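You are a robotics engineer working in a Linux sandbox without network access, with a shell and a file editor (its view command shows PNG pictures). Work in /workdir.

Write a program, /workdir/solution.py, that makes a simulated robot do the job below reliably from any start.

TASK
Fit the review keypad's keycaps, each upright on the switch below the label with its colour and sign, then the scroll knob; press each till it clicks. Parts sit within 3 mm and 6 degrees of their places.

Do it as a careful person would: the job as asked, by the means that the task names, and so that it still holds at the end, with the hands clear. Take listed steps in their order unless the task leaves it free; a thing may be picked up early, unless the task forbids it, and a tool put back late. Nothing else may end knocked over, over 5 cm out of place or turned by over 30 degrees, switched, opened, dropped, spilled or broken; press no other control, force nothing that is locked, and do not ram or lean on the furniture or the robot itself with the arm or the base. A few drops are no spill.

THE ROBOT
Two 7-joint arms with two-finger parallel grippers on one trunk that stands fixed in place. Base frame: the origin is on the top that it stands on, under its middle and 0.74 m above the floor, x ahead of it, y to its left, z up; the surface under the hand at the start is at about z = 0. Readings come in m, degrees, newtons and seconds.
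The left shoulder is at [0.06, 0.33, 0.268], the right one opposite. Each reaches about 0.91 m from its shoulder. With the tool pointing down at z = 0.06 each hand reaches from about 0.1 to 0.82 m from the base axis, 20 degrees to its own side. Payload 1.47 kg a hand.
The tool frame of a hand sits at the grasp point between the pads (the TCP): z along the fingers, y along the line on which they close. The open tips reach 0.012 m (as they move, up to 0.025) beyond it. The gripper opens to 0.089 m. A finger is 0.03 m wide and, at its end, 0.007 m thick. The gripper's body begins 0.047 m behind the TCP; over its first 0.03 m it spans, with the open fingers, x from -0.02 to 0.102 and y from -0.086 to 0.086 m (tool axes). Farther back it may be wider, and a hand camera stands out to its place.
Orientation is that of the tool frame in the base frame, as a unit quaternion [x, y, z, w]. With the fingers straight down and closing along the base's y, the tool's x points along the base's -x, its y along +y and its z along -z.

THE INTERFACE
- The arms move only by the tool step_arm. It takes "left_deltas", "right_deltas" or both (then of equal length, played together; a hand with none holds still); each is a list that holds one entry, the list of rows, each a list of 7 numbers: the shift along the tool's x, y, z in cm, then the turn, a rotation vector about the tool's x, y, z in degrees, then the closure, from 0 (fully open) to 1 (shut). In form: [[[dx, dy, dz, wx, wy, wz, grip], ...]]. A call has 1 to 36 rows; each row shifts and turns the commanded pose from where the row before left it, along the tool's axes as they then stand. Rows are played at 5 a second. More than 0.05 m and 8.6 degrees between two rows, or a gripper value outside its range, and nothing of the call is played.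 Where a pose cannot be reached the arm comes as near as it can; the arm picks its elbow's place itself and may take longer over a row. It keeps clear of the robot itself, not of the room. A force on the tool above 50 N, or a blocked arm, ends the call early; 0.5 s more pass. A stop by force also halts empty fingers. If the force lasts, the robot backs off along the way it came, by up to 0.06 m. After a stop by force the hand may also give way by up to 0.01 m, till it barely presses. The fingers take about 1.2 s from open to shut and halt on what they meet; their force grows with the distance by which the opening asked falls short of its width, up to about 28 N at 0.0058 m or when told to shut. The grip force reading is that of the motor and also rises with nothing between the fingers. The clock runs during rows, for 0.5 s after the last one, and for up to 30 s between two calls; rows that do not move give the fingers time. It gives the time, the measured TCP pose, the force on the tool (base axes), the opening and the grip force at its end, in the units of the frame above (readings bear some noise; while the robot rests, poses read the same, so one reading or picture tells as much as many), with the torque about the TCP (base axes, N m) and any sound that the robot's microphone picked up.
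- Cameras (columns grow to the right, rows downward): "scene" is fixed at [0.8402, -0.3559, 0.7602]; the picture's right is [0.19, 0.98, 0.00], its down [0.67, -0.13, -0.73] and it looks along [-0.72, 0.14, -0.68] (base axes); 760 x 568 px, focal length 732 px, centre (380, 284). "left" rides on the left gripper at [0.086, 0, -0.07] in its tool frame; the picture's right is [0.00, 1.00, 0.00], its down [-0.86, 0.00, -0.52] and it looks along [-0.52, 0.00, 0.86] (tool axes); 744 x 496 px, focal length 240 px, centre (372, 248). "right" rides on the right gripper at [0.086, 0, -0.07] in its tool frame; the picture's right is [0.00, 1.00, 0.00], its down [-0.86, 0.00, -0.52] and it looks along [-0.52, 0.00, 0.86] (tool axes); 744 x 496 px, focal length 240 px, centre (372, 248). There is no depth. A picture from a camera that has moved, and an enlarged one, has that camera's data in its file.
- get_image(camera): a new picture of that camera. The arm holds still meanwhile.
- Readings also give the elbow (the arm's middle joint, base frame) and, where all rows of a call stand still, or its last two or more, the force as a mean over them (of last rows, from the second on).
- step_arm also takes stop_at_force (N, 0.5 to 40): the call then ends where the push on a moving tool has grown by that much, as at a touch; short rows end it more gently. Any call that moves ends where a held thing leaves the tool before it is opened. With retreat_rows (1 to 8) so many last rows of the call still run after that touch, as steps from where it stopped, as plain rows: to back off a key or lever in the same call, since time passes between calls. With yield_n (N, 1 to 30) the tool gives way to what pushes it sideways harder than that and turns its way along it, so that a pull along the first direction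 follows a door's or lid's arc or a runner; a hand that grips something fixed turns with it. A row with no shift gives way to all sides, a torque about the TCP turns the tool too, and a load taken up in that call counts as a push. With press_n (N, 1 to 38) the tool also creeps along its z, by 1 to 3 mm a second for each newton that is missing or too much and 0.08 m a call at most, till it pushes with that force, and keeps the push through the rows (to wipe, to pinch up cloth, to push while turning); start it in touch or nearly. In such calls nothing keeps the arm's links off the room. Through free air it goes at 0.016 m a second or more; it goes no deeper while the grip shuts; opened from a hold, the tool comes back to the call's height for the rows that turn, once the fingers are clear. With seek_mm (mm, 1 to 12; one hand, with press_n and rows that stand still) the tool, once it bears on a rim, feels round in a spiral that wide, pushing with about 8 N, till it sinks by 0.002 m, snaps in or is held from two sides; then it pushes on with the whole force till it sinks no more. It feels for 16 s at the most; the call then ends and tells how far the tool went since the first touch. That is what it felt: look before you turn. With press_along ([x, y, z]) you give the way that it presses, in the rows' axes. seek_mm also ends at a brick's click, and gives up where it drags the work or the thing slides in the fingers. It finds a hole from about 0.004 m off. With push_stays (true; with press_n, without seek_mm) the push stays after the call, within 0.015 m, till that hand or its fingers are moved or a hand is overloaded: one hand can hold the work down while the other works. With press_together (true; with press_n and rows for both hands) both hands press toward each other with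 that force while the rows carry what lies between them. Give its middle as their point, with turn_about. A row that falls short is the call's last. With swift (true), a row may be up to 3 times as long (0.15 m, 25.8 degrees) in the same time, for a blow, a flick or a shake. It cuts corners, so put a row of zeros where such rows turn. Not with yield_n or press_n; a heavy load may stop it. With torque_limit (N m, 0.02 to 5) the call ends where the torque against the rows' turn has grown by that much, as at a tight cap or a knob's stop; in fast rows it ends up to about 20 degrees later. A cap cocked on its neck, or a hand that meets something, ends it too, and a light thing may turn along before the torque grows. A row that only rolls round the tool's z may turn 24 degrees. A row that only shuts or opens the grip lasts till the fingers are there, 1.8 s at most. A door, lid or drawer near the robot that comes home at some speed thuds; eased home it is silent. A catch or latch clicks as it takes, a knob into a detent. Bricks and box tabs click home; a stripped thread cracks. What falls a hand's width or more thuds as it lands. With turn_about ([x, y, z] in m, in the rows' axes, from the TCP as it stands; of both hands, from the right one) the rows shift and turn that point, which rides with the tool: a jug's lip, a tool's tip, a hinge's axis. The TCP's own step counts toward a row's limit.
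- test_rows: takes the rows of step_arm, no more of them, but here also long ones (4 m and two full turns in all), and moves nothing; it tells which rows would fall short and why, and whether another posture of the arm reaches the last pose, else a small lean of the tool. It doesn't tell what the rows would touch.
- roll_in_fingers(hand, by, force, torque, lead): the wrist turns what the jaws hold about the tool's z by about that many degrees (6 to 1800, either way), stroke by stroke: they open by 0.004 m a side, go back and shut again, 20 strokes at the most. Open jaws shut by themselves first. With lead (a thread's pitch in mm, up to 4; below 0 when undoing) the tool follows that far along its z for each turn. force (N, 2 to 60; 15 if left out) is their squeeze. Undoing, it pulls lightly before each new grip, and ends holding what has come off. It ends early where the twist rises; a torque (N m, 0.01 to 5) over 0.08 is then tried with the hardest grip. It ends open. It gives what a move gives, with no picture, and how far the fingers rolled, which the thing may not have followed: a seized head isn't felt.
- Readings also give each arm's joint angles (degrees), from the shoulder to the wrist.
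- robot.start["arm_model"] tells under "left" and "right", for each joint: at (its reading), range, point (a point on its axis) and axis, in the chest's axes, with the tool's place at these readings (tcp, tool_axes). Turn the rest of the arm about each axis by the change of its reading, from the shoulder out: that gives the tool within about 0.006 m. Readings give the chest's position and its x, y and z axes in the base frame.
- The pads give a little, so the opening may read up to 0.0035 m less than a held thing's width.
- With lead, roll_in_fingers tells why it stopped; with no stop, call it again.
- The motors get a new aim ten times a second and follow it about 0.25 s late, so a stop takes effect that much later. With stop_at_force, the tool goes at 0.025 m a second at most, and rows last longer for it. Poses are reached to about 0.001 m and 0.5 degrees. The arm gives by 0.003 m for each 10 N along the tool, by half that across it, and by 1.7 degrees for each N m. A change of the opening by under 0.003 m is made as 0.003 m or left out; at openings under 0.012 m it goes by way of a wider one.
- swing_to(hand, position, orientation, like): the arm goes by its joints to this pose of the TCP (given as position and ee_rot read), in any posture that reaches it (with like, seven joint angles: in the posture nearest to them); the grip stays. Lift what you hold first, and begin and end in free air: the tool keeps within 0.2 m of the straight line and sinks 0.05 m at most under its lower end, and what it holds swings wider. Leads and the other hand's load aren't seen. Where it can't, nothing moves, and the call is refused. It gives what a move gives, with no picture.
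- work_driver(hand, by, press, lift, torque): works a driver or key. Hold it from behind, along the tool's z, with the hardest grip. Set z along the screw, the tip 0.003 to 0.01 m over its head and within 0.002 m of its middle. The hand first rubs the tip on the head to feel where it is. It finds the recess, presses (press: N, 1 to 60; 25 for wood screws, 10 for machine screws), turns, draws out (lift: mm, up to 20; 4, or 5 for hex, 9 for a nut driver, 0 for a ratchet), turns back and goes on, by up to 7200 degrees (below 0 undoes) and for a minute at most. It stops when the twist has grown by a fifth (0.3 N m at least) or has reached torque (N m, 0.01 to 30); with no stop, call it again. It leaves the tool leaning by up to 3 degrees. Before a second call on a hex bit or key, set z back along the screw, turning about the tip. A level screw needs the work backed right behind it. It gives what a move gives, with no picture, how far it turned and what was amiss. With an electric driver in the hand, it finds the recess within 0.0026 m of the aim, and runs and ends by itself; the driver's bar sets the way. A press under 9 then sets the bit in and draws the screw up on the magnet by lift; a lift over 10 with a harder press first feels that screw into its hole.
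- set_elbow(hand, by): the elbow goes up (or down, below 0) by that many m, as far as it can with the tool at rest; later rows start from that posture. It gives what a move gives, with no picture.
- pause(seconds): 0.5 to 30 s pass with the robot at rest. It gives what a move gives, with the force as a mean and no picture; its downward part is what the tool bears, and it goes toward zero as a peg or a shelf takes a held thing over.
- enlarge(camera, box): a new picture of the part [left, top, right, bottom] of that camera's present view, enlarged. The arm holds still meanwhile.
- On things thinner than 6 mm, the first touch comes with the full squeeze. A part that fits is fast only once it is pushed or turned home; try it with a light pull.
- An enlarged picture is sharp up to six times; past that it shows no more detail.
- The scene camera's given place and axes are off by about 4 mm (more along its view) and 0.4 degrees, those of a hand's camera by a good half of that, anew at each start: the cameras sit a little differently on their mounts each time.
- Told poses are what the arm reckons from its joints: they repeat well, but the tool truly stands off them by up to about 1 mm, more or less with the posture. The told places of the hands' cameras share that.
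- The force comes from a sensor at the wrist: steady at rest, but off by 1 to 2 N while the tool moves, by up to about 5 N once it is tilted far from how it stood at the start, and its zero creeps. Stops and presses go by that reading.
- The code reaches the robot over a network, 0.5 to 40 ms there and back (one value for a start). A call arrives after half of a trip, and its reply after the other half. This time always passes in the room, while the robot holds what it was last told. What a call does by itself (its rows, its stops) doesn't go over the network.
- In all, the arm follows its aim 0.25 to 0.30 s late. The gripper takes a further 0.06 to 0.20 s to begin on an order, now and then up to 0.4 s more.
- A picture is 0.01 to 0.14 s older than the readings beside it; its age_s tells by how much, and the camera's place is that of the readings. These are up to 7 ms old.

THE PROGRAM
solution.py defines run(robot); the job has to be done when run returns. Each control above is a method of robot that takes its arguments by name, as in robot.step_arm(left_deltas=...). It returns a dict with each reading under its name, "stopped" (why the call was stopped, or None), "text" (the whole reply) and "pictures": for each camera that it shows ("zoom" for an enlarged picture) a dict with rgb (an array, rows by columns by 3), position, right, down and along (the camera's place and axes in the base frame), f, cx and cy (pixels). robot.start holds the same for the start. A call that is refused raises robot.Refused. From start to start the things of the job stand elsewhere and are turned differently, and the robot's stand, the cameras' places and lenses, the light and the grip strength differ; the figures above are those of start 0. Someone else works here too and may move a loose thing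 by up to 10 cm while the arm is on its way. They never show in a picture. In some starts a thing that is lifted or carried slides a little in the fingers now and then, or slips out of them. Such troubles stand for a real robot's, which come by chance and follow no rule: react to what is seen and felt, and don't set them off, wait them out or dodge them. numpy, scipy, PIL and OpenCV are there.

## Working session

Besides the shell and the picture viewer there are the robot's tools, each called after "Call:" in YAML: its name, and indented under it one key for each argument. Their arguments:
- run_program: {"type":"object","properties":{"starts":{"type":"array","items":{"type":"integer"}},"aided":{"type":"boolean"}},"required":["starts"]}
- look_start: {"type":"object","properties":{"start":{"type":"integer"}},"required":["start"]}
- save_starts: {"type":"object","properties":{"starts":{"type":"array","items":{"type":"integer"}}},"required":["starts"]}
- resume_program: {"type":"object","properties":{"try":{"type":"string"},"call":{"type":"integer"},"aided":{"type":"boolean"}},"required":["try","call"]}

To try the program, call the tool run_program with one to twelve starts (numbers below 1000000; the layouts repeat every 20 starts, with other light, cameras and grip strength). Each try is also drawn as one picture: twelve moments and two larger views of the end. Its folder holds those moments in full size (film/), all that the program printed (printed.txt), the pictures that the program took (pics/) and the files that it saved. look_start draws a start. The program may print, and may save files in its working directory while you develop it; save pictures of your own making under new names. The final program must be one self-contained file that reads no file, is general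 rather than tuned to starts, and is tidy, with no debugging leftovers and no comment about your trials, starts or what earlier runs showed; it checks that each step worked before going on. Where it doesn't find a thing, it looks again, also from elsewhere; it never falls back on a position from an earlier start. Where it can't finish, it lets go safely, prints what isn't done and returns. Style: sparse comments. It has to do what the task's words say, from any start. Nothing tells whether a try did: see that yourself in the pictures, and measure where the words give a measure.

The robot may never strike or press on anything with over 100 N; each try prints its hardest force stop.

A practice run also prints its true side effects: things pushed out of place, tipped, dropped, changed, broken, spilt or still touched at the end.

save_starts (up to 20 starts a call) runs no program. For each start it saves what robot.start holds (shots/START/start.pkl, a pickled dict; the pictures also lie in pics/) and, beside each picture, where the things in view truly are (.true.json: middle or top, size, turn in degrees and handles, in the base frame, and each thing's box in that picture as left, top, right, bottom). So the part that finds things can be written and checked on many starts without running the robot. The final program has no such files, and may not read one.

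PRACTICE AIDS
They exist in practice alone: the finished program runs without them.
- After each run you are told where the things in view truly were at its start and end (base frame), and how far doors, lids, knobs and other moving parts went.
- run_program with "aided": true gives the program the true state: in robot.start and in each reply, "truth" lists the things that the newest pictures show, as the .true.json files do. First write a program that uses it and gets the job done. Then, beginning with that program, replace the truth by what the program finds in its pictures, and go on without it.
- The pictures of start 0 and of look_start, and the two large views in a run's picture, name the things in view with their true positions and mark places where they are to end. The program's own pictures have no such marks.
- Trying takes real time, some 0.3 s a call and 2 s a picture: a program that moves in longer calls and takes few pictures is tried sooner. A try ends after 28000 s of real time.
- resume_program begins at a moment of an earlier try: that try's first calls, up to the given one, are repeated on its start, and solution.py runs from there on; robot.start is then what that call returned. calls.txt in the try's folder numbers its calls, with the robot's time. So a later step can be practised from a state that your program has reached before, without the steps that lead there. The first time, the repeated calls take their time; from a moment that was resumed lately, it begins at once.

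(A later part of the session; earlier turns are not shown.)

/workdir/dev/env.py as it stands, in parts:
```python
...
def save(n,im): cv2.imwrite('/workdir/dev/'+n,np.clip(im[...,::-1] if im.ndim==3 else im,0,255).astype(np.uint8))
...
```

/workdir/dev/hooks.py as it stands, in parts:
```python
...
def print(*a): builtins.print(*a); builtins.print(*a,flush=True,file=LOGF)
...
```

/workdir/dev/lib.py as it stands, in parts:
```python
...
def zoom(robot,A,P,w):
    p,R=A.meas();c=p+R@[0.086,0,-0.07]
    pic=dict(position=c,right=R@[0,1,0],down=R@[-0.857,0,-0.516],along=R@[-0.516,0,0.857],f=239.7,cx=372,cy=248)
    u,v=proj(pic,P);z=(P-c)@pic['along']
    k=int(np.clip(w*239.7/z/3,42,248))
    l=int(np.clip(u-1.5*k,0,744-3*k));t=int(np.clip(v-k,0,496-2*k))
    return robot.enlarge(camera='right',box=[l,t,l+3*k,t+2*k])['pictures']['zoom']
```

```bash
cd /workdir && sed -n 520,1275p solution.py | cut -c1-140 | sed -n 1,400p
```

```text
    # A lone star looks alike in five turns: the keycap's edges decide.
    best, rivals = max((score for score, _ in found), default=0), []
    for score, pose in sorted(found, key=lambda match: -match[0]):
        if score > best - 0.03 and all(abs(wrap(yaw_of(pose) - yaw_of(rival))) > 30 for rival in rivals):
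            rivals.append(pose)
    pose, agreement = max((part.refine(view, rival, leeway, boxes) for rival in rivals), key=lambda pair: pair[1],
                          default=(None, 0))
    return (best, agreement, pose) if agreement > 0.5 else (0, 0, None)



# ---------------------------------------------------------------- the hand

def tool_pose(reply, side):
    return frame(Rotation.from_quat(reply[side + "_ee_rot"]).as_matrix(), reply[side + "_position"])


def camera_pose(picture):
    axes = np.transpose([picture["right"], picture["down"], picture["along"]])
    return frame(Rotation.from_matrix(axes).as_matrix(), picture["position"])


def above(pose):
    return at_height(pose, max(CARRY_HEIGHT, pose[2, 3]))


def row_between(start, end, grip):
    step = difference(start, end)
    return np.r_[100 * step[:3], np.degrees(step[3:]), grip].tolist()


def rows_along(poses, grip, stride=0.035, swivel=8.0):
    rows = []
    for start, end in zip(poses, poses[1:]):
        way, spin = end[:3, 3] - start[:3, 3], difference(start, end)[3:]
        count = int(max(np.linalg.norm(way) / stride, np.degrees(np.linalg.norm(spin)) / swivel)) + 1
        steps = [shift(*share * way) @ start @ twist(np.r_[0, 0, 0, share * spin]) for share in np.linspace(0, 1, count + 1)]
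        rows += [row_between(a, b, grip) for a, b in zip(steps, steps[1:])]
    return rows


class Hand:
    """The right hand with its camera."""

    def __init__(self, robot):
        self.robot, self.chain = robot, Chain(robot.start)
        self.grip, self.clicked, self.dropped = 0.0, False, False
        self.note(robot.start)
        self.lens = robot.start["pictures"]["right"]
        self.told_mount = self.mount = inverse(self.pose) @ camera_pose(self.lens)

    def note(self, reply):
        self.pose, self.posture = tool_pose(reply, "right"), np.array(reply["right_joint angles"])
        self.opening, self.force = reply["right_opening"], np.array(reply["right_wrist_force"])
        self.stopped = reply["stopped"]
        self.dropped |= "left the tool" in str(self.stopped)
        self.clicked |= any(sound in str(reply.get("heard")) for sound in ("snap", "click"))

    def still(self, count):
        return [[0, 0, 0, 0, 0, 0, self.grip]] * count

    def play(self, rows, **options):
        for first in range(0, len(rows), 36):
            self.note(self.robot.step_arm(right_deltas=[rows[first:first + 36]], **options))
            if self.stopped:
                break

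    def move(self, *poses, stride=0.035, **options):
        """Goes through the poses in straight lines; tells whether it got to the last."""
        for route in (poses, poses[-1:]):
            self.play(rows_along([self.pose, *route], self.grip, stride) + self.still(2), **options)
            miss = difference(poses[-1], self.pose)
            distance, angle = np.linalg.norm(miss[:3]), np.degrees(np.linalg.norm(miss[3:]))
            if distance < 2.5 * MM and angle < 2:
                return True
            if self.stopped or distance > 15 * MM or angle > 10:
                break
        return False

    def feel_to(self, target):
        return self.move(target, stride=5 * MM, stop_at_force=5)

    def settle_at(self, target, point):
        """Goes to the target, with most care for this point of the tool; the arm takes tiny steps only with a hop."""
        goal = carry(target, point)
        for _ in range(5):
            if not self.move(shift(z=3 * MM) @ target, target):
                raise Trouble("the hand doesn't get there")
            miss = goal - carry(self.pose, point)
            if np.linalg.norm(miss[:2]) < 0.3 * MM:
                break
            target = shift(*0.8 * miss) @ self.pose

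    def rise(self, height):
        for _ in range(2):
            if self.pose[2, 3] < height - 3 * MM:
                self.move(at_height(self.pose, height), stride=0.015 if self.pose[2, 3] < 0.07 else 0.035)

    def open_to(self, opening):
        grip = float(np.clip(1 - opening / FULL_OPENING, 0, 1))
        if grip != self.grip:
            self.grip = grip
            self.play(self.still(1))

    def press(self, force, side_force):
        """Pushes straight down, giving way to a harder push from the side."""
        self.play(self.still(6), press_n=force, yield_n=side_force, press_along=(-self.pose[2, :3]).tolist())

    def test(self, poses):
        rows = [row_between(a, b, self.grip) for a, b in zip([self.pose] + poses, poses)]
        return self.robot.test_rows(right_deltas=[rows])["text"]

    def reaches(self, target):
        text = self.test([target])
        return "every row is in reach" in text or "another posture of the arm reaches" in text

    def ways(self, start, target):
        """Poses on the way to a target: straight or bowed away from the shoulder, turning either way round."""
        foot = self.chain.shoulder * (1, 1, 0)
        spin = wrap(yaw_of(target) - yaw_of(start))
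        for angle in (spin, spin - np.copysign(360, spin)):
            for bow in (0, 0.12):
                poses = []
                for share in (0.25, 0.5, 0.75):
                    point = (1 - share) * start[:3, 3] + share * target[:3, 3]
                    outward = (point - foot) * (1, 1, 0)
                    radius = np.linalg.norm(outward)
                    point += outward / radius * np.clip(0.26 - radius, 0, bow * np.sin(np.pi * share))
                    poses.append(shift(*point) @ turn("z", share * angle) @ frame(start[:3, :3], 0))
                yield poses + [target]

    def way_over(self, low, first=()):
        """A way to above a pose, from which the arm can sink to it, all in its present posture; or None."""
        for poses in self.ways(first[-1] if first else self.pose, above(low)):
            if "every row is in reach" in self.test([*first, *poses, shift(z=-3 * MM) @ low]):
                return poses
        return None

    def glide(self, low):
        """Goes to above a pose with the fingers down all the way."""
        self.rise(CARRY_HEIGHT)
        poses = self.way_over(low)
        arrived = poses is not None and self.move(*poses)
        if poses is not None and self.stopped:
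            raise Trouble(self.stopped)
        return arrived

    def swing(self, target, posture):
        """Goes to the target by the joints, as high over the desk as their detour calls for."""
        for height in (0.12, 0.15, 0.19, 0.25):
            start, end = (at_height(pose, max(height, pose[2, 3])) for pose in (self.pose, target))
            first, last = (self.chain.solve(pose, [seed])[0][0] for pose, seed in ((start, self.posture), (end, posture)))
            lowest, stray = self.chain.sag(first, last)
            if lowest > 0.06 + np.clip(2 * (stray - 0.04), 0, 0.15):
                break
        self.rise(height)
        try:
            self.note(self.robot.swing_to(hand="right", position=end[:3, 3].tolist(), like=last.tolist(),
                                          orientation=Rotation.from_matrix(end[:3, :3]).as_quat().tolist()))
        except self.robot.Refused:
            return False
        if self.stopped:
            raise Trouble(self.stopped)
        return self.move(target)

    def travel(self, low, posture=None):
        """Takes the empty hand to above a pose, in that posture or an easy one; tells whether it got there."""
        if posture is None:
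            postures, strain = self.chain.options(low, CARRY_HEIGHT)
            if not len(postures):
                return False
            posture = postures[(strain + self.chain.effort(self.posture[None], postures)[0]).argmin()]
        unfolded = np.r_[UNFOLDED, (self.posture[6] + posture[6]) / 2]
        return (self.swing(above(low), posture)
                or self.swing(self.chain.forward(unfolded[None])[0][0], unfolded) and self.swing(above(low), posture)
                or self.glide(low))

    def boxes(self, body=True):
        """The fingers and the gripper's body, as they block the camera's view."""
        fingers = [(self.pose @ shift(0, side * (self.opening / 2 + 5 * MM), -5 * MM), (0.026, 12 * MM, 0.06))
                   for side in (-1, 1)]
        return fingers + body * [(self.pose @ shift(z=-0.05), (0.04, self.opening + 0.07, 0.09))]

    def whole_view(self):
        """What the camera would show, without taking a picture."""
        return View(self.lens["rgb"], self.lens["f"], np.array([self.lens["cx"], self.lens["cy"]]), self.pose @ self.mount)

    def look(self, points):
        """A picture, enlarged as far as it still shows these points."""
        size = np.array(self.lens["rgb"].shape[1::-1])
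        pixels = np.clip(self.whole_view().project(points), 0, size)
        unit = size // np.gcd(*size)
        extent = unit * int(np.ceil(np.clip((np.ptp(pixels, axis=0) / unit).max(), size[0] / unit[0] / 6, np.gcd(*size))))
        corner = np.clip((pixels.min(0) + pixels.max(0) - extent) / 2, 0, size - extent).astype(int)
        picture = self.robot.enlarge(camera="right", box=np.r_[corner, corner + extent].tolist())["pictures"]["zoom"]
        return View(picture["rgb"], picture["f"], np.array([picture["cx"], picture["cy"]]), self.pose @ self.mount)

    def vantage(self, x, y, z, yaw, height):
        """The tool pose that has the camera that high over a point, and the fingers out of its way."""
        return pointing_down(x, y, z + height, yaw) @ shift(0.2 * height) @ shift(*-self.mount[:3, 3])


# ---------------------------------------------------------------- the job

FLAT = [4 * MM] * 3 + [0.005, 0.005, 0.1]       # leeway of a fit to something that stands level
ALL_ROUND = range(0, 360, 5)
OVERVIEWS = [(0.28, -0.15, 180), (0.36, -0.3, 90), (0.36, 0.0, -90), (0.42, -0.15, 180)]
MOST_TRIES = 6


def grip_from_above(yaw, rise=GRIP_RISE):
    return turn("z", yaw) @ shift(z=rise) @ turn("x", 180)


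class Job:
    def __init__(self, robot):
        self.robot, self.hand = robot, Hand(robot)
        self.caps = [Keycap(f"{width} mm keycap for the switch at ({x}, {y}) mm", x * MM, y * MM, width * MM)
                     for x, y, width in SWITCHES]
        self.knob = Knob()
        self.parts = self.caps + [self.knob]
        self.keypad = None
        self.holding, self.held = None, None    # the part in the fingers and its pose in the tool frame
        self.vacant = []                        # places that parts were taken from
        self.dice = np.random.default_rng(0)    # varies the plan when a part has to be tried again

    def work(self):
        self.park_left_arm()
        self.find_keypad()
        self.calibrate()
        self.read_labels()
        self.survey(self.parts)
        for group in (self.caps, [self.knob]):
            while waiting := [part for part in group if not part.home]:
                part = min(waiting, key=lambda part: (part.tries, -self.radius(part.pose)))
                if part.tries == MOST_TRIES:
                    raise Trouble("too many tries")
                try:
                    self.mount(part)
                except Trouble as trouble:
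                    print(f"{part.name}: {trouble}")
                    part.tries += 1
                    self.recover(part)
        self.inspect()

    def radius(self, pose):
        return 0 if pose is None else np.linalg.norm(pose[:2, 3] - self.hand.chain.shoulder[:2])

    def park_left_arm(self):
        start = tool_pose(self.robot.start, "left")
        high = at_height(start, max(start[2, 3], 0.33))
        rows = rows_along([start, high, frame(high[:3, :3], (0.33, 0.33, 0.33))], 0)
        self.hand.note(self.robot.step_arm(left_deltas=[rows]))

    def overviews(self):
        """Takes the camera to one place after another high over the desk."""
        for x, y, yaw in OVERVIEWS:
            if self.hand.travel(self.hand.vantage(x, y, 0, yaw, 0.42)):
                yield

    # ------------------------------------------------------------ the keypad

    def fitted_boxes(self, keypad):
        return [part.box(keypad @ part.seat @ shift(z=-1.5 * MM), 1.4 * MM) for part in self.parts if part.on]

    def keypad_edges(self, view, keypad):
        """The labels' outlines and the fitted keycaps' signs, where nothing hides them."""
        boxes = self.hand.boxes() + self.fitted_boxes(keypad)
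        if self.holding:
            boxes.append(self.holding.box(self.hand.pose @ self.held, 2 * MM))
        edges = [cap.label_edges(view, keypad) for cap in self.caps]
        for cap in self.caps:
            if cap.home:
                sign = cap.sign.edges[::len(cap.sign.edges.points) // 20]
                edges.append(Edges(carry(cap.seat, sign.points), sign.tangents, sign.contrast))
        edges = sum(edges[1:], edges[0])
        return edges[view.shows(carry(keypad, edges.points), boxes)]

    def measure_keypad(self, guess, doubt=4 * MM, tilt=0.015):
        """From a new picture, the share of the keypad's edges that agree and its pose; None if it isn't there."""
        points = carry(guess, self.keypad_edges(self.hand.whole_view(), guess).points)
        if len(points) < 30:
            return 0, None
        view = self.hand.look(np.vstack([points + side * (doubt + 2 * MM) for side in np.vstack([np.eye(3), -np.eye(3)])]))
        leeway = [doubt, doubt, min(doubt, 0.4 * tilt), tilt, tilt, 10 * doubt]
        best = (0, None)
        for x, y in product((0, -1.5 * doubt, 1.5 * doubt), repeat=2):
            pose = guess @ shift(x, y)
            for reaches in ((max(1.5 * doubt, 2 * MM), 2 * MM), (MM, 0.6 * MM)):
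                pose, agree = fit(view, guess, self.keypad_edges(view, pose), leeway, reaches, pose)
            if agree.mean() > max(best[0], 0.6) and agree.sum() > 25:
                best = (agree.mean(), pose)
            if best[0] > 0.8:
                break
        return best

    def follow_keypad(self, doubt):
        _, keypad = self.measure_keypad(self.keypad, doubt, tilt=0.003)
        if keypad is None:
            raise Trouble("the keypad isn't where it was")
        self.keypad = keypad

    def keypad_views(self):
        """Looks at the keypad's last place from one side after another: its pose as seen, or None."""
        for yaw in (180, 100, 260, 140, 220, 0):
            if self.hand.travel(self.hand.vantage(*carry(self.keypad, (*LABELS_MIDDLE, 0)), yaw, 0.21)):
                yield self.measure_keypad(self.keypad)[1]

    def find_keypad(self):
        seen = None if self.keypad is None else next(self.keypad_views(), None)
        self.keypad = at_height(levelled(self.search_keypad() if seen is None else seen), PAD_SIZE[2])

    def search_keypad(self):
        """Looks for the pattern that the labels and fitted keycaps make on the dark plate."""
        pitch = 2 * MM
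        x, y = grid(PAD_SIZE[:2], pitch)
        pattern = np.zeros(x.shape)
        for cap in self.caps:
            column = abs(x - cap.seat[0, 3]) < cap.size[0] / 2
            pattern[column & (abs(y - cap.label[1, 3]) < LABEL_HEIGHT / 2)] = 1
            pattern[column & (abs(y - cap.seat[1, 3]) < CAP_DEPTH / 2)] = cap.on
        pattern = detail(cv2.GaussianBlur(pattern, (0, 0), 1))
        plane, size = shift(0.33, -0.1, PAD_SIZE[2] + CAP_HEIGHT * np.mean([cap.on for cap in self.caps])), (0.6, 0.9)
        for _ in self.overviews():
            picture = self.hand.look(carry(plane, rectangle(0, 0, 0, *size, 3).points)).flat(plane, size, pitch)
            vivid = detail(2 * picture.max(2) - picture.min(2))
            found = [(score, *self.measure_keypad(at_height(plane @ pose, PAD_SIZE[2])))
                     for score, pose in distinct(matches(vivid, pattern, pitch, range(0, 360, 3), 0.35), 0.02, 3)]
            score, agreement, pose = max(found, key=lambda match: match[0] + match[1], default=(0, 0, None))
            # Till the labels are read, only one of them tells the keypad from itself turned half round.
            if agreement > (0.8 if all(cap.sign for cap in self.caps) else 0.94):
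                return pose
        raise Trouble("the keypad is nowhere to be seen")

    def calibrate(self):
        """Finds how the camera sits on the hand from three views of the keypad."""
        hand = self.hand

        def residuals(state):
            mount, keypad = hand.told_mount @ twist(state[:6]), self.keypad @ twist(np.r_[state[6:8], 0, 0, 0, state[8]])
            misses = [difference(keypad, tool @ mount @ sight) / ([0.4 * MM] * 3 + [0.002] * 3) for tool, sight in sights]
            return np.concatenate(misses + [state[:6] / ([3 * MM] * 3 + [0.005] * 3)])

        for _ in range(3):
            views = (seen for seen in self.keypad_views() if seen is not None)
            sights = [(hand.pose, inverse(hand.pose @ hand.mount) @ seen) for seen in islice(views, 3)]
            if len(sights) == 3:
                result = least_squares(residuals, np.zeros(9), x_scale=MM)
                if abs(result.fun).max() < 5:
                    hand.mount = hand.told_mount @ twist(result.x[:6])
                    self.keypad = hand.pose @ hand.mount @ sights[-1][1]
                    return
            self.find_keypad()
        raise Trouble("the keypad can't be measured")

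    def read_labels(self):
        for _ in range(2):
            for keypad in self.keypad_views():
                if keypad is None:
                    break
                for cap in self.caps:
                    if cap.sign is None:
                        cap.read_label(self.hand.look(cap.corners(keypad @ cap.label, 0)), keypad)
                if all(cap.sign for cap in self.caps):
                    return
            self.find_keypad()
        raise Trouble("a label can't be read")

    def sits(self, part, keypad):
        seat = keypad @ part.seat
        view = self.hand.look(part.corners(seat, 6 * MM))
        score, _, pose = locate(part, view, [seat], 5 * MM, (-5, 0, 5), FLAT, self.hand.boxes())
        return score > 0.6 and apart(pose, seat) < 3 * MM and abs(wrap(yaw_of(pose) - yaw_of(seat))) < 6

    def inspect(self):
        """Looks whether every part sits on its seat."""
        unseen = self.parts
        for keypad in islice(self.keypad_views(), 4):
            if keypad is not None:
                unseen = [part for part in unseen if not self.sits(part, keypad)]
            if not unseen:
                return
        for part in unseen:
            print(f"Not sure: the {part.name} clicked, but isn't seen on its seat.")

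    # ------------------------------------------------------------ loose parts

    def sightings(self, plane, size):
        """The loose parts on a patch of the desk: (score, pose, part)."""
        view = self.hand.look(carry(plane, rectangle(0, 0, 0, *size, 3).points))
        picture = view.flat(plane, size, MM)
        taken = [cap.label for cap in self.caps] + [part.seat for part in self.parts if part.on]
        taken = view.project(carry(self.keypad, np.array(taken)[:, :3, 3]))
        found = []
        for part in (part for part in self.parts if not part.on):
            for _, rough in distinct(part.search(view, plane, picture, MM, range(0, 360, 15), 0.6), 8 * MM, 8):
                gap = np.linalg.norm(taken - view.project(rough[:3, 3]), axis=1).min() * view.grain(rough[:3, 3])
                if gap > 8 * MM and part.has_colour(view, rough):
                    score, _, pose = locate(part, view, [rough], 4 * MM, ALL_ROUND, FLAT)
                    if score > 0.8:
```

```bash
cd /workdir && sed -n 920,1275p solution.py
```

```text
                        found.append((score, pose, part))
        return found

    def survey(self, wanted):
        """Looks the desk over, patch by patch and from several sides, until these parts are found."""
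        known = [part.pose for part in wanted if part.pose is not None]
        centre = known[0] if known else shift(0.3, -0.3)
        patches = [shift(centre[0, 3] + 0.15 * i, centre[1, 3] + 0.24 * j, 0.02) for i in range(-3, 4) for j in range(-4, 5)]
        patches = [patch for patch in patches if 0.07 < patch[0, 3] < 0.62 and -0.7 < patch[1, 3] < 0.3]
        patches.append(shift(*carry(self.keypad, 0.022 * UP)))
        centre = at_height(centre, max(centre[2, 3], 0.02))
        patches.sort(key=lambda patch: apart(patch, centre) + 8 * abs(patch[2, 3] - centre[2, 3]))
        for _ in self.overviews():
            found, assigned = [], {}
            for patch in patches:
                if self.hand.whole_view().shows(patch[None, :3, 3], self.hand.boxes())[0]:
                    found += self.sightings(patch, (0.2, 0.29))
                    assigned = self.assign(found)
                    if all(part in assigned for part in wanted):
                        break
            for part, pose in assigned.items():
                part.pose = pose
            wanted = [part for part in wanted if part not in assigned]
            if not wanted:
                return
        for part in wanted:
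            part.pose = None

    def assign(self, found):
        """Gives each sighting to the part it is most like; twins go by their last place, else by their turn."""
        common = np.degrees(np.angle(sum(score ** 20 * np.exp(1j * np.radians(yaw_of(pose))) for score, pose, _ in found)))

        def merit(sighting):
            score, pose, part = sighting
            if part.pose is not None:
                return score + 0.03 * (apart(pose, part.pose) < 0.01)
            return score + 0.03 * (abs(wrap(yaw_of(pose) - common)) < 90)

        assigned = {}
        for score, pose, part in sorted(found, key=merit, reverse=True):
            best = max(other[0] for other in found if apart(pose, other[1]) < 0.012)
            if part not in assigned and score > best - 0.025 and all(apart(pose, other) > 0.012 for other in assigned.values()):
                assigned[part] = pose
        return assigned

    # ------------------------------------------------------------ planning

    def fingers_fit(self, part, tool, opening, margin=1.5 * MM):
        """Whether the fingers, open that wide, are clear of the other parts and the keypad."""
        boxes = [other.box(self.keypad @ other.seat if other.on else other.pose, margin)
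                 for other in self.parts if other is not part and (other.on or other.pose is not None)]
        boxes.append((self.keypad @ shift(z=-PAD_SIZE[2] / 2), PAD_SIZE + 2 * margin))
        tips = [(x, side * (opening / 2 + y), TIP) for side in (-1, 1) for y in np.linspace(0, FINGER_THICKNESS, 4)
                for x in np.linspace(-0.5, 0.5, 11) * FINGER_WIDTH]
        return not hidden(carry(tool, tips), tool[:3, 3] + UP, boxes).any()

    def span(self, part, grip):
        """The part's width between the fingers."""
        return part.size[1] if part is self.knob else abs(grip[:3, 1]) @ part.size

    def clear_opening(self, part, grip):
        """The opening with which the fingers get down round the part; 0 if there is none."""
        tool = part.pose @ grip
        if part.snag is not None and apart(tool, part.snag) < 8 * MM and abs(tool[:3, 1] @ part.snag[:3, 1]) > 0.8:
            return 0
        openings = self.span(part, grip) + np.array([10, 5]) * MM
        return next((opening for opening in openings if self.fingers_fit(part, tool, opening)), 0)

    def plans(self, part, routes):
        """Of the routes (grip, where the part goes, extra cost), those that the arm can do, easiest first."""
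        hand, chain, ranked = self.hand, self.hand.chain, []
        for grip, goal, extra in routes:
            if not self.clear_opening(part, grip):
                continue
            (takes, take_strain), (puts, put_strain) = (chain.options(pose @ grip, CARRY_HEIGHT) for pose in (part.pose, goal))
            for kind in set(chain.wrist_kind(takes)) & set(chain.wrist_kind(puts)):
                first, last = chain.wrist_kind(takes) == kind, chain.wrist_kind(puts) == kind
                costs = (take_strain[first] + 0.3 * chain.effort(hand.posture[None], takes[first])[0]
                         + (put_strain[last] + 2 * chain.effort(takes[first], puts[last])).min(1))
                ranked.append((costs.min() + extra + part.tries * self.dice.random(), grip, goal, takes[first][costs.argmin()]))
        for _, grip, goal, posture in sorted(ranked, key=lambda plan: plan[0]):
            if hand.reaches(part.pose @ grip) and hand.reaches(goal @ grip):
                yield grip, goal, posture

    def direct_routes(self, part):
        """Fingers go between the rows, as keycaps in a row stand too close; the camera best faces the labels."""
        seat = self.keypad @ part.seat
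        for angle in (0, 180):
            extra = (5 if part is self.knob else 0.7) * (part.outlook(angle) > 0.02)
            for yaw in range(0, 360, 45) if part is self.knob else [angle]:
                yield grip_from_above(yaw), seat @ turn("z", angle - yaw), extra

    def staging_routes(self, part):
        """Any grip, to a free place where the arm has more room."""
        goals = [place @ turn("z", yaw_of(part.pose)) for place in self.free_places(part)]
        for angle in range(0, 360, 90):
            for lean, offset in ((0, 0), (0, -5), (0, 5), (-12, 0), (12, 0), (-20, -4), (20, 4)):
                grip = (turn("z", angle) @ shift(offset * MM, 0, -8 * MM) @ turn("y", lean)
                        @ grip_from_above(0, GRIP_RISE + (8 + abs(lean) / 10) * MM))
                roomy = [goal for goal in goals if self.fingers_fit(part, goal @ grip, self.span(part, grip) + 6 * MM)]
                if roomy:
                    yield grip, roomy[0], abs(lean) / 10 + abs(offset) / 10

    def free_places(self, part):
        """Where the part can be laid, best first."""
        others = [other.pose for other in self.parts if other is not part and not other.on and other.pose is not None]

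        def room(place):
            off_keypad = (abs(carry(inverse(self.keypad), place[:3, 3])) - PAD_SIZE / 2)[:2].max() + 0.011
            return min([apart(place, other) for other in others] + [off_keypad, 0.06])

        places = [place @ shift(z=part.size[2]) for place in self.vacant if room(place) > 0.036]
        return sorted(places, key=lambda place: 0.1 * abs(self.radius(place) - 0.3) - room(place))

    # ------------------------------------------------------------ handling

    def mount(self, part):
        if part.on:
            self.come_back_to(part)
        else:
            if part.pose is None:
                raise Trouble("not found")
            goal = self.fetch(part, self.direct_routes(part))
            if goal is None:
                self.restage(part)
                goal = self.fetch(part, self.direct_routes(part))
            if goal is None:
                raise Trouble("no grip suits its place")
            self.set_on(part, goal)
        if not part.home:
            self.press_home(part)
        self.hand.rise(CARRY_HEIGHT)

    def restage(self, part):
        goal = self.fetch(part, self.staging_routes(part))
        if goal is None:
            part.snag = None
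            raise Trouble("no grip reaches it")
        self.lay_down(part, goal)

    def fetch(self, part, routes):
        """Takes the part by a route on which the arm can also carry it: where it is to go, or None."""
        hand = self.hand
        for grip, goal, posture in islice(self.plans(part, routes), 4):
            hand.open_to(self.clear_opening(part, grip))
            tool = part.pose @ grip
            if hand.travel(tool, posture) and hand.way_over(goal @ grip, first=[shift(z=-2 * MM) @ tool, above(tool)]):
                self.take(part, grip)
                return goal
        return None

    def take(self, part, grip):
        hand, span = self.hand, self.span(part, grip)
        view = hand.look(part.corners(part.pose, 0.012))
        score, _, pose = locate(part, view, [part.pose], 0.012, ALL_ROUND, FLAT, hand.boxes(body=False))
        if score < 0.8 or not part.has_colour(view, pose):
            raise Trouble("it isn't where it was")
        turned = abs(wrap(yaw_of(pose) - yaw_of(part.pose))) > 12
        part.pose = levelled(pose)
        target = part.pose @ grip
        if turned:
            raise Trouble("it has been turned")
        if not (self.fingers_fit(part, target, hand.opening, margin=0)
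                and hand.move(shift(z=0.018) @ target) and hand.feel_to(target)):
            part.snag = target
            raise Trouble("the fingers don't get round it")
        hand.open_to(0)
        if abs(hand.opening - span) > 3 * MM:
            hand.open_to(max(hand.opening, span) + 8 * MM)
            raise Trouble("the fingers didn't shut on it")
        self.holding, self.held, hand.dropped = part, inverse(hand.pose) @ part.pose, False
        self.held[1, 3] = 0
        if part.pose[2, 3] < part.size[2] + 8 * MM:
            self.vacant.append(shift(*part.pose[:3, 3] - part.size[2] * UP))
        hand.rise(CARRY_HEIGHT)
        self.check_hold()

    def check_hold(self):
        hand = self.hand
        if hand.dropped:
            hand.play(hand.still(6))
            hand.dropped = False
        if hand.opening < 12 * MM:
            self.holding.pose, self.holding = at_height(levelled(hand.pose @ self.held), 0.02), None
            raise Trouble("it slipped out of the fingers")

    def carry_over(self, tool):
        arrived = self.hand.glide(tool)
        self.check_hold()
        if not arrived:
            raise Trouble("the arm finds no way to carry it")

    def measure_held(self):
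        """Updates the held part's pose in the tool frame; it may have slid or turned between the pads."""
        self.check_hold()
        hand, part = self.hand, self.holding
        view = hand.look(part.corners(hand.pose @ self.held, 6 * MM))
        middle = self.held[:3, 3]
        guesses = [hand.pose @ shift(*middle + slide * MM * UP) @ turn("y", tip) @ shift(*-middle) @ self.held
                   for slide in (0, 2.5, 5, 7.5, -2.5) for tip in (0, -7, 7, -14, 14, -22, 22)]
        boxes = hand.boxes(body=False) + self.fitted_boxes(self.keypad)
        leeway = [3 * MM] * 3 + [0.03, 0.03, 0.02]
        found = [locate(part, view, guesses[:1], 8 * MM, (-3, 0, 3), leeway, boxes)]
        if found[0][1] < 0.85:
            found.append(locate(part, view, guesses, 8 * MM, (-3, 0, 3), leeway, boxes))
            found.append((0, *part.refine(view, guesses[0], leeway, boxes)[::-1]))
        _, agreement, pose = max(found, key=lambda match: match[1])
        if agreement <= 0.5:
            raise Trouble("it doesn't sit right in the fingers")
        self.held = inverse(hand.pose) @ pose

    def lay_down(self, part, goal):
        hand = self.hand
        target = goal @ inverse(self.held)
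        self.carry_over(target)
        hand.move(shift(z=0.03) @ target)
        hand.feel_to(shift(z=-4 * MM) @ target)
        self.check_hold()
        if hand.pose[2, 3] > target[2, 3] + 10 * MM:
            self.vacant = [place for place in self.vacant if apart(place, goal) > 0.02]
            raise Trouble("something lies where it was to go")
        part.pose = at_height(levelled(hand.pose @ self.held), goal[2, 3])
        self.let_go()
        hand.rise(CARRY_HEIGHT)

    def let_go(self):
        self.hand.open_to(self.hand.opening + 6 * MM)
        self.holding = None

    def seated(self, part):
        """The tool pose that has the held part on its seat."""
        target = self.keypad @ part.seat @ inverse(self.held)
        if part is self.knob:
            spin = yaw_of(self.hand.pose) - yaw_of(target)
            target = self.keypad @ part.seat @ turn("z", spin) @ inverse(self.held)
        return target

    def set_on(self, part, goal):
        """Puts the held part onto its stem and lets go of it."""
        hand = self.hand
        self.carry_over(goal @ inverse(self.held))
        self.measure_held()
        self.follow_keypad(3 * MM)
        if not (hand.move(at_height(self.seated(part), hand.pose[2, 3] - 4 * MM))
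                and hand.feel_to(shift(z=part.travel + 5 * MM) @ self.seated(part))):
            raise Trouble("something is in the way over its place")
        hand.clicked = False
        for x, y in ((0, 0), (0, 0), (-1, 0), (1, 0), (0, 1), (0, -1), (-2, 0), (2, 0)):
            self.measure_held()
            self.follow_keypad(0.7 * MM)
            hand.settle_at(shift(z=part.travel + 2 * MM) @ self.seated(part) @ shift(0.8 * x * MM, 0.8 * y * MM),
                           point=carry(self.held, -part.size[2] * UP))
            if self.enters(part):
                break
            hand.move(at_height(hand.pose, self.seated(part)[2, 3] + part.travel + 5 * MM), stride=4 * MM)
        else:
            raise Trouble("it doesn't go onto its stem")
        if not hand.clicked:
            self.follow_keypad(0.7 * MM)
            if apart(hand.pose, self.seated(part)) > 2.5 * MM:
                raise Trouble("it went down beside its stem")
        self.let_go()
        part.on, part.home = True, hand.clicked

    def enters(self, part):
        """Lowers the held part with a light push; tells whether it went over its stem."""
        hand = self.hand
        for _ in range(3):
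            hand.press(7, side_force=1.5)
            self.check_hold()
            if hand.clicked or hand.pose[2, 3] < self.seated(part)[2, 3] + STEM_ENTERED:
                return True
            if hand.force[2] > 4:
                break
        return False

    def come_back_to(self, part):
        seat = self.keypad @ part.seat
        angles = sorted((0, 180, 90, 270), key=part.outlook)
        if not any(self.hand.travel(seat @ grip_from_above(angle, TIP)) for angle in angles):
            raise Trouble("the arm doesn't get to it")
        self.follow_keypad(3 * MM)

    def press_home(self, part):
        """Presses the part with the shut fingertips, harder and harder, till it clicks."""
        hand, seat = self.hand, self.keypad @ part.seat
        home = pointing_down(*seat[:3, 3] + TIP * UP, yaw_of(hand.pose))
        ready = shift(z=7 * MM) @ home
        if not hand.move(at_height(hand.pose, ready[2, 3]), ready, stride=8 * MM):
            raise Trouble("the fingers don't get over it")
        hand.open_to(0)
        hand.clicked = False
        for force in (8, 16, 24, 31, 38, 38):
            if apart(hand.pose, home) > 3 * MM:
                hand.move(at_height(hand.pose, ready[2, 3]), ready, stride=8 * MM)
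            hand.press(force, side_force=3)
            height = hand.pose[2, 3] - home[2, 3]
            if force > 8 and not -2.5 * MM < height < STEM_ENTERED:
                part.on, part.pose = False, shift(z=max(height, 0)) @ seat
                raise Trouble("it doesn't sit right on its stem")
            if hand.clicked or hand.stopped:
                break
        else:
            # The arm yields like a spring: aiming this much deeper pushes with about 45 N.
            hand.move(shift(z=-13.5 * MM) @ hand.pose, stride=3 * MM)
            hand.move(ready, stride=8 * MM)
        part.home = hand.clicked
        if not part.home:
            raise Trouble("it didn't click")

    def put_back(self):
        hand, part = self.hand, self.holding
        hand.rise(CARRY_HEIGHT)
        self.check_hold()
        for place in self.free_places(part)[:4]:
            for yaw in (yaw_of(hand.pose @ self.held), yaw_of(part.pose)):
                goal = place @ turn("z", yaw)
                tool = goal @ inverse(self.held)
                if self.fingers_fit(part, tool, hand.opening + 6 * MM) and hand.way_over(tool):
                    return self.lay_down(part, goal)
        return self.lay_down(part, part.pose)

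    def empty_hand(self):
        for _ in range(3):
            try:
                if self.holding:
                    self.put_back()
            except Trouble as trouble:
                print(f"Putting a part back: {trouble}")
        if self.holding:
            self.hand.feel_to(at_height(self.hand.pose, TIP + 2 * MM))
            self.let_go()
        self.hand.rise(CARRY_HEIGHT)

    def recover(self, part):
        self.empty_hand()
        self.find_keypad()
        if not part.on:
            self.survey([part])

    def leave(self):
        self.empty_hand()
        self.hand.rise(0.2)
        self.hand.open_to(FULL_OPENING)


def run(robot):
    job = Job(robot)
    try:
        job.work()
    except (Trouble, robot.Refused) as trouble:
        print(f"Giving up: {trouble}")
    job.leave()
    for part in job.parts:
        if not part.home:
            print(f"Not done: the {part.name} is {'not clicked home' if part.on else 'not fitted'}.")
```

View /workdir/runs/028_start304/film.png

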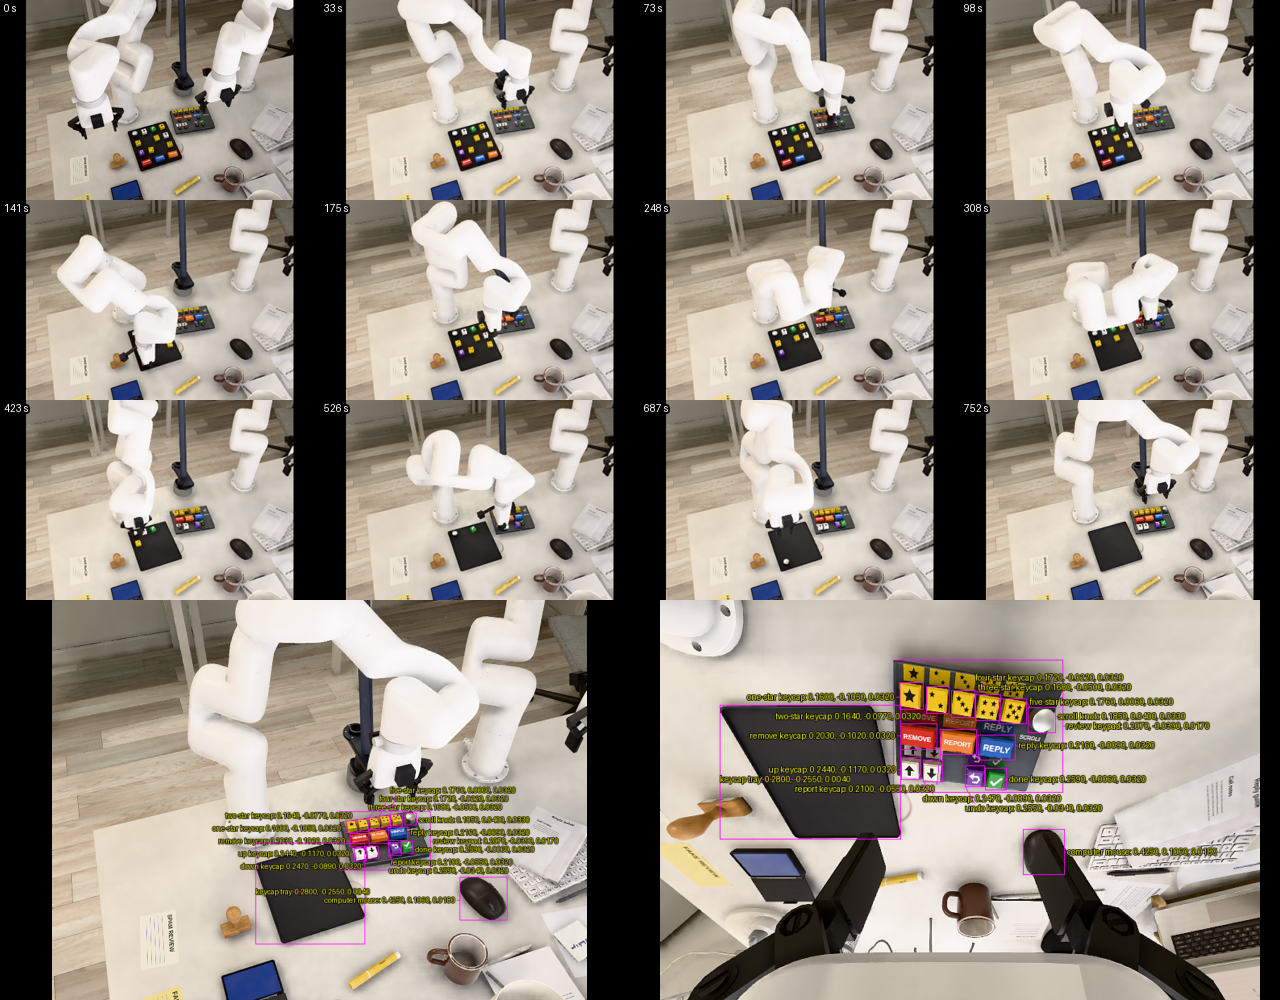

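```bash
cd /workdir && cat > dev/measure028.py <<'EOF'
import numpy as np
seats=[(-72+28*i,38) for i in range(5)]+[(-63+47*i,-4) for i in range(3)]+[(-72+28*i,-46) for i in (0,1,3,4)]+[(75,34)]
data={
300:((196,-27,169),[(260,-77,169),(232,-72,169),(205,-66,169),(177,-61,169),(150,-56,170),(259,-34,169),(213,-25,169),(167,-16,169),(276,6,169),(248,11,169),(193,21,169),(166,27,169),(116,-45,None)]),
301:((195,-9,-17),[(136,47,-16),(163,39,-16),(190,31,-16),(217,23,-17),(243,15,-17),(133,4,-16),(178,-9,-16),(223,-23,-17),(112,-34,-17),(139,-42,-17),(193,-58,-16),(219,-66,-18),(276,1,None)]),
302:((210,-44,1),[(138,-8,1),(166,-8,1),(194,-7,1),(222,-7,1),(250,-7,1),(147,-50,1),(194,-49,1),(241,-49,1),(139,-92,0),(167,-92,1),(223,-91,1),(251,-91,0),(285,-10,None)]),
304:((207,-39,82),[(160,-105,81),(164,-77,83),(168,-50,82),(172,-22,82),(176,6,82),(203,-102,82),(210,-55,82),(216,-9,82),(244,-117,82),(247,-89,82),(255,-34,82),(259,-6,81),(185,40,None)]),
305:((191,27,-174),[(267,-2,-174),(239,-5,-173),(211,-8,-174),(183,-11,-174),(156,-14,-174),(253,39,-174),(207,34,-174),(160,29,-174),(258,82,-174),(230,79,-174),(174,73,-173),(146,70,-174),(120,-14,None)]),
307:((348,-38,-6),[(281,7,-6),(308,4,-6),(336,1,-5),(364,-2,-6),(392,-5,-6),(285,-36,-6),(332,-41,-6),(379,-46,-6),(272,-77,-6),(300,-80,-6),(355,-86,-6),(383,-89,-6),(426,-13,None)]),
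311:((209,17,161),[(265,-42,161),(238,-33,161),(212,-23,161),(186,-14,161),(159,-5,161),(270,0,160),(226,16,161),(182,32,160),(293,37,160),(266,46,160),(213,65,161),(187,74,160),(127,11,None)]),
313:((188,-35,114),[(184,-116,113),(172,-90,113),(161,-65,114),(150,-39,114),(138,-13,114),(218,-91,114),(199,-48,114),(180,-5,114),(260,-82,114),(249,-57,114),(227,-5,114),(215,20,113),(128,20,None)]),
314:((300,-39,-173),[(376,-66,-173),(348,-70,-172),(321,-73,-173),(293,-77,-173),(265,-80,-173),(362,-26,-173),(315,-32,-173),(269,-38,-173),(366,17,-173),(338,13,-173),(282,6,-173),(255,3,-173),(230,-81,None)]),
316:((228,-17,-177),[(302,-50,-177),(274,-52,-177),(246,-53,-177),(218,-55,-177),(190,-56,-177),(291,-9,-177),(244,-11,-177),(197,-14,-177),(297,34,-177),(269,32,-177),(213,29,-177),(185,27,-177),(155,-54,None)]),
318:((233,-50,6),[(158,-20,6),(186,-17,6),(214,-15,6),(242,-12,6),(270,-9,5),(171,-61,5),(218,-57,6),(265,-52,5),(166,-104,5),(194,-101,5),(250,-96,6),(278,-93,5),(305,-10,None)]),
319:((261,-19,89),[(223,-91,89),(223,-63,89),(224,-35,90),(224,-7,90),(224,21,89),(265,-82,89),(266,-35,90),(266,12,89),(307,-92,90),(307,-64,89),(308,-8,90),(308,20,89),(228,56,None)]),
}
for s,((px,py,a),parts) in data.items():
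    c,n=np.cos(np.radians(a)),np.sin(np.radians(a))
    d=[np.hypot(px+c*x-n*y-p[0],py+n*x+c*y-p[1]) for (x,y),p in zip(seats,parts)]
    t=[abs((p[2]-a+180)%360-180) for p in parts if p[2] is not None]
    print(s,"worst offset %.1f mm"%max(d),"worst turn",max(t))
EOF
python dev/measure028.py
for s in 304 311; do echo == $s; ls runs/028_start$s/pics | wc -l; ls runs/028_start$s/pics | head -6; ls runs/028_start$s/pics | tail -4; done
python - <<'EOF'
for s in (304,311):
    lines=open(f'/workdir/runs/028_start{s}/calls.txt').read().splitlines()
    print(s, ' '.join(l.split()[0]+':'+l.split()[1] for l in lines if 'swing_to' in l))
EOF
```

```text
300 worst offset 1.7 mm worst turn 1
301 worst offset 2.2 mm worst turn 1
302 worst offset 1.8 mm worst turn 1
304 worst offset 1.5 mm worst turn 1
305 worst offset 1.7 mm worst turn 1
307 worst offset 1.1 mm worst turn 1
311 worst offset 1.7 mm worst turn 1
313 worst offset 1.9 mm worst turn 1
314 worst offset 1.9 mm worst turn 1
316 worst offset 1.4 mm worst turn 0
318 worst offset 1.9 mm worst turn 1
319 worst offset 1.4 mm worst turn 1
== 304
252
000_left.json
000_left.png
000_right.json
000_right.png
000_scene.json
000_scene.png
689_zoom.json
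689_zoom.png
690_zoom.json
690_zoom.png
== 311
244
000_left.json
000_left.png
000_right.json
000_right.png
000_scene.json
000_scene.png
551_zoom.json
551_zoom.png
552_zoom.json
552_zoom.png
304 2:10.5 8:15.8 11:19.5 14:25.6 17:33.4 32:37.1 40:53.7 74:98.0 104:135.2 134:175.1 170:220.0 201:257.4 233:294.5 265:339.1 301:383.5 336:422.7 372:467.1 384:482.6 387:485.4 393:490.2 403:496.4 412:503.2 446:549.8 464:572.7 499:618.2 508:624.0 519:630.9 528:635.5 539:648.0 551:656.5 572:687.1 577:692.5 581:700.0 586:707.6 617:745.7
311 2:9.8 8:14.7 11:18.3 14:24.4 17:32.2 32:35.8 39:46.4 72:85.6 107:126.4 147:172.2 178:209.9 207:245.8 217:261.1 221:269.3 227:277.8 260:318.1 297:359.9 328:396.1 360:433.5 393:472.8 426:513.6 457:554.5 487:592.7 503:597.8
```

```bash
cd /workdir && python - <<'EOF'
import json,glob,os
for s,ranges in ((304,[(372,403),(572,590)]),(311,[(207,231)])):
    lines=open(f'runs/028_start{s}/calls.txt').read().splitlines()
    for a,b in ranges:
        print(s,' | '.join(lines[a-1:b]))
print(open('runs/028_start311/pics/551_zoom.json').read()[:600])
for s in (304,311):
    print(s,[os.path.basename(p)[:3] for p in sorted(glob.glob(f'runs/028_start{s}/pics/*zoom.png'))])
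    print([l.split()[0] for l in open(f'runs/028_start{s}/calls.txt') if 'enlarge' in l])
EOF
```

```text
304 372 467.1 s swing_to | 373 468.3 s step_arm | 374 469.5 s step_arm | 375 469.6 s test_rows | 376 473.1 s step_arm | 377 473.1 s test_rows | 378 473.1 s enlarge | 379 474.6 s step_arm | 380 476.0 s step_arm | 381 477.0 s step_arm | 382 478.7 s step_arm | 383 479.9 s step_arm | 384 482.6 s swing_to | 385 483.8 s step_arm | 386 483.8 s enlarge | 387 485.4 s swing_to | 388 486.6 s step_arm | 389 486.6 s enlarge | 390 487.7 s test_rows | 391 487.7 s test_rows | 392 488.5 s step_arm | 393 490.2 s swing_to | 394 491.4 s step_arm | 395 492.6 s step_arm | 396 492.7 s test_rows | 397 492.7 s test_rows | 398 492.8 s test_rows | 399 492.8 s test_rows | 400 492.8 s test_rows | 401 492.9 s test_rows | 402 493.6 s step_arm | 403 496.4 s swing_to
304 572 687.1 s swing_to | 573 689.1 s step_arm | 574 689.1 s test_rows | 575 689.2 s enlarge | 576 690.6 s step_arm | 577 692.5 s swing_to | 578 693.6 s step_arm | 579 693.7 s enlarge | 580 695.5 s step_arm | 581 700.0 s swing_to | 582 701.1 s step_arm | 583 701.2 s enlarge | 584 702.8 s test_rows | 585 702.9 s test_rows | 586 707.6 s swing_to | 587 709.5 s step_arm | 588 709.6 s test_rows | 589 709.6 s enlarge | 590 710.9 s step_arm
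311 207 245.8 s swing_to | 208 247.0 s step_arm | 209 247.0 s test_rows | 210 247.0 s enlarge | 211 248.4 s step_arm | 212 250.1 s step_arm | 213 251.5 s step_arm | 214 252.8 s step_arm | 215 254.6 s step_arm | 216 255.8 s step_arm | 217 261.1 s swing_to | 218 262.2 s step_arm | 219 262.3 s enlarge | 220 264.1 s step_arm | 221 269.3 s swing_to | 222 270.5 s step_arm | 223 270.5 s enlarge | 224 272.1 s test_rows | 225 272.2 s test_rows | 226 273.4 s step_arm | 227 277.8 s swing_to | 228 279.8 s step_arm | 229 279.8 s test_rows | 230 279.8 s enlarge | 231 281.4 s step_arm
{"position": [0.2125, 0.041, 0.2282], "right": [0.9848, 0.1738, 0.0047], "down": [0.146, -0.8411, 0.521], "along": [0.0944, -0.5123, -0.8537], "f": 483.3, "cx": 344.8, "cy": 500.0, "age_s": 0.039}
304 ['005', '006', '007', '008', '012', '015', '019', '023', '024', '025', '026', '027', '028', '029', '030', '031', '032', '033', '034', '035', '038', '039', '041', '050', '059', '060', '063', '064', '071', '091', '100', '101', '104', '105', '109', '126', '135', '136', '139', '140', '143', '161', '169', '170', '173', '174', '182', '200', '208', '209', '213', '214', '218', '234', '242', '243', '246', '247', '250', '269', '277', '278', '281', '282', '287', '303', '311', '312', '315', '316', '324', '344', '353', '354', '358', '359', '362', '379', '386', '387', '390', '391', '397', '422', '430', '433', '464', '471', '472', '475', '476', '484', '499', '518', '526', '527', '530', '531', '538', '613', '632', '636', '640', '646', '653', '654', '657', '658', '665', '677', '678', '679', '680', '681', '682', '683', '684', '685', '686', '687', '688', '689', '690']
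['4', '5', '6', '7', '10', '13', '16', '19', '20', '21', '22', '23', '24', '25', '26', '27', '28', '29', '30', '31', '34', '35', '36', '43', '50', '51', '54', '55', '61', '77', '84', '85', '88', '89', '92', '107', '114', '115', '118', '119', '122', '137', '144', '145', '148', '149', '156', '173', '180', '181', '184', '185', '189', '204', '211', '212', '215', '216', '219', '236', '243', '244', '247', '248', '253', '268', '275', '276', '279', '280', '287', '306', '315', '316', '319', '320', '323', '339', '346', '347', '350', '351', '357', '378', '386', '389', '415', '422', '423', '426', '427', '434', '449', '467', '474', '475', '478', '479', '486', '557', '575', '579', '583', '589', '596', '597', '600', '601', '607', '619', '620', '621', '622', '623', '624', '625', '626', '627', '628', '629', '630', '631', '632']
311 ['005', '006', '007', '008', '012', '015', '019', '023', '024', '025', '026', '027', '028', '029', '030', '031', '032', '033', '034', '035', '038', '039', '048', '057', '058', '061', '062', '071', '087', '096', '097', '101', '102', '110', '131', '142', '143', '146', '147', '155', '174', '182', '183', '186', '187', '192', '209', '216', '217', '221', '222', '225', '240', '251', '255', '263', '270', '271', '275', '276', '279', '300', '310', '311', '314', '315', '320', '337', '345', '346', '349', '350', '353', '370', '377', '378', '381', '382', '386', '403', '411', '412', '415', '416', '421', '438', '445', '446', '450', '451', '456', '473', '480', '481', '484', '485', '488', '505', '512', '513', '516', '517', '523', '535', '536', '537', '538', '539', '540', '541', '542', '543', '544', '545', '546', '547', '548', '551', '552']
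['4', '5', '6', '7', '10', '13', '16', '19', '20', '21', '22', '23', '24', '25', '26', '27', '28', '29', '30', '31', '34', '35', '42', '49', '50', '53', '54', '61', '75', '82', '83', '86', '87', '94', '112', '121', '122', '125', '126', '133', '150', '157', '158', '161', '162', '166', '181', '188', '189', '192', '193', '196', '210', '219', '223', '230', '237', '238', '241', '242', '245', '265', '274', '275', '278', '279', '284', '300', '307', '308', '311', '312', '315', '331', '338', '339', '342', '343', '346', '363', '370', '371', '374', '375', '380', '396', '403', '404', '407', '408', '413', '429', '436', '437', '440', '441', '444', '460', '467', '468', '471', '472', '477', '489', '490', '491', '492', '493', '494', '495', '496', '497', '498', '499', '500', '501', '502', '505', '506']
```

```bash
cd /workdir && python - <<'EOF'
import glob
from PIL import Image, ImageDraw
items=[(304,378),(304,389),(304,557),(304,575),(304,583),(311,36),(311,210),(311,223),(311,230)]
sheet=Image.new('RGB',(3*496,3*331))
for k,(s,call) in enumerate(items):
    pics=sorted(glob.glob(f'runs/028_start{s}/pics/*zoom.png'))
    calls=[int(l.split()[0]) for l in open(f'runs/028_start{s}/calls.txt') if 'enlarge' in l]
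    i=min(range(len(calls)),key=lambda i:abs(calls[i]-call))
    im=Image.open(pics[i]).convert('RGB').resize((496,331))
    ImageDraw.Draw(im).text((4,4),f'{s} call {calls[i]}',fill=(255,0,0))
    sheet.paste(im,(496*(k%3),331*(k//3)))
sheet.save('/workdir/dev/retries028.png')
EOF
```

```text
(no output)
```

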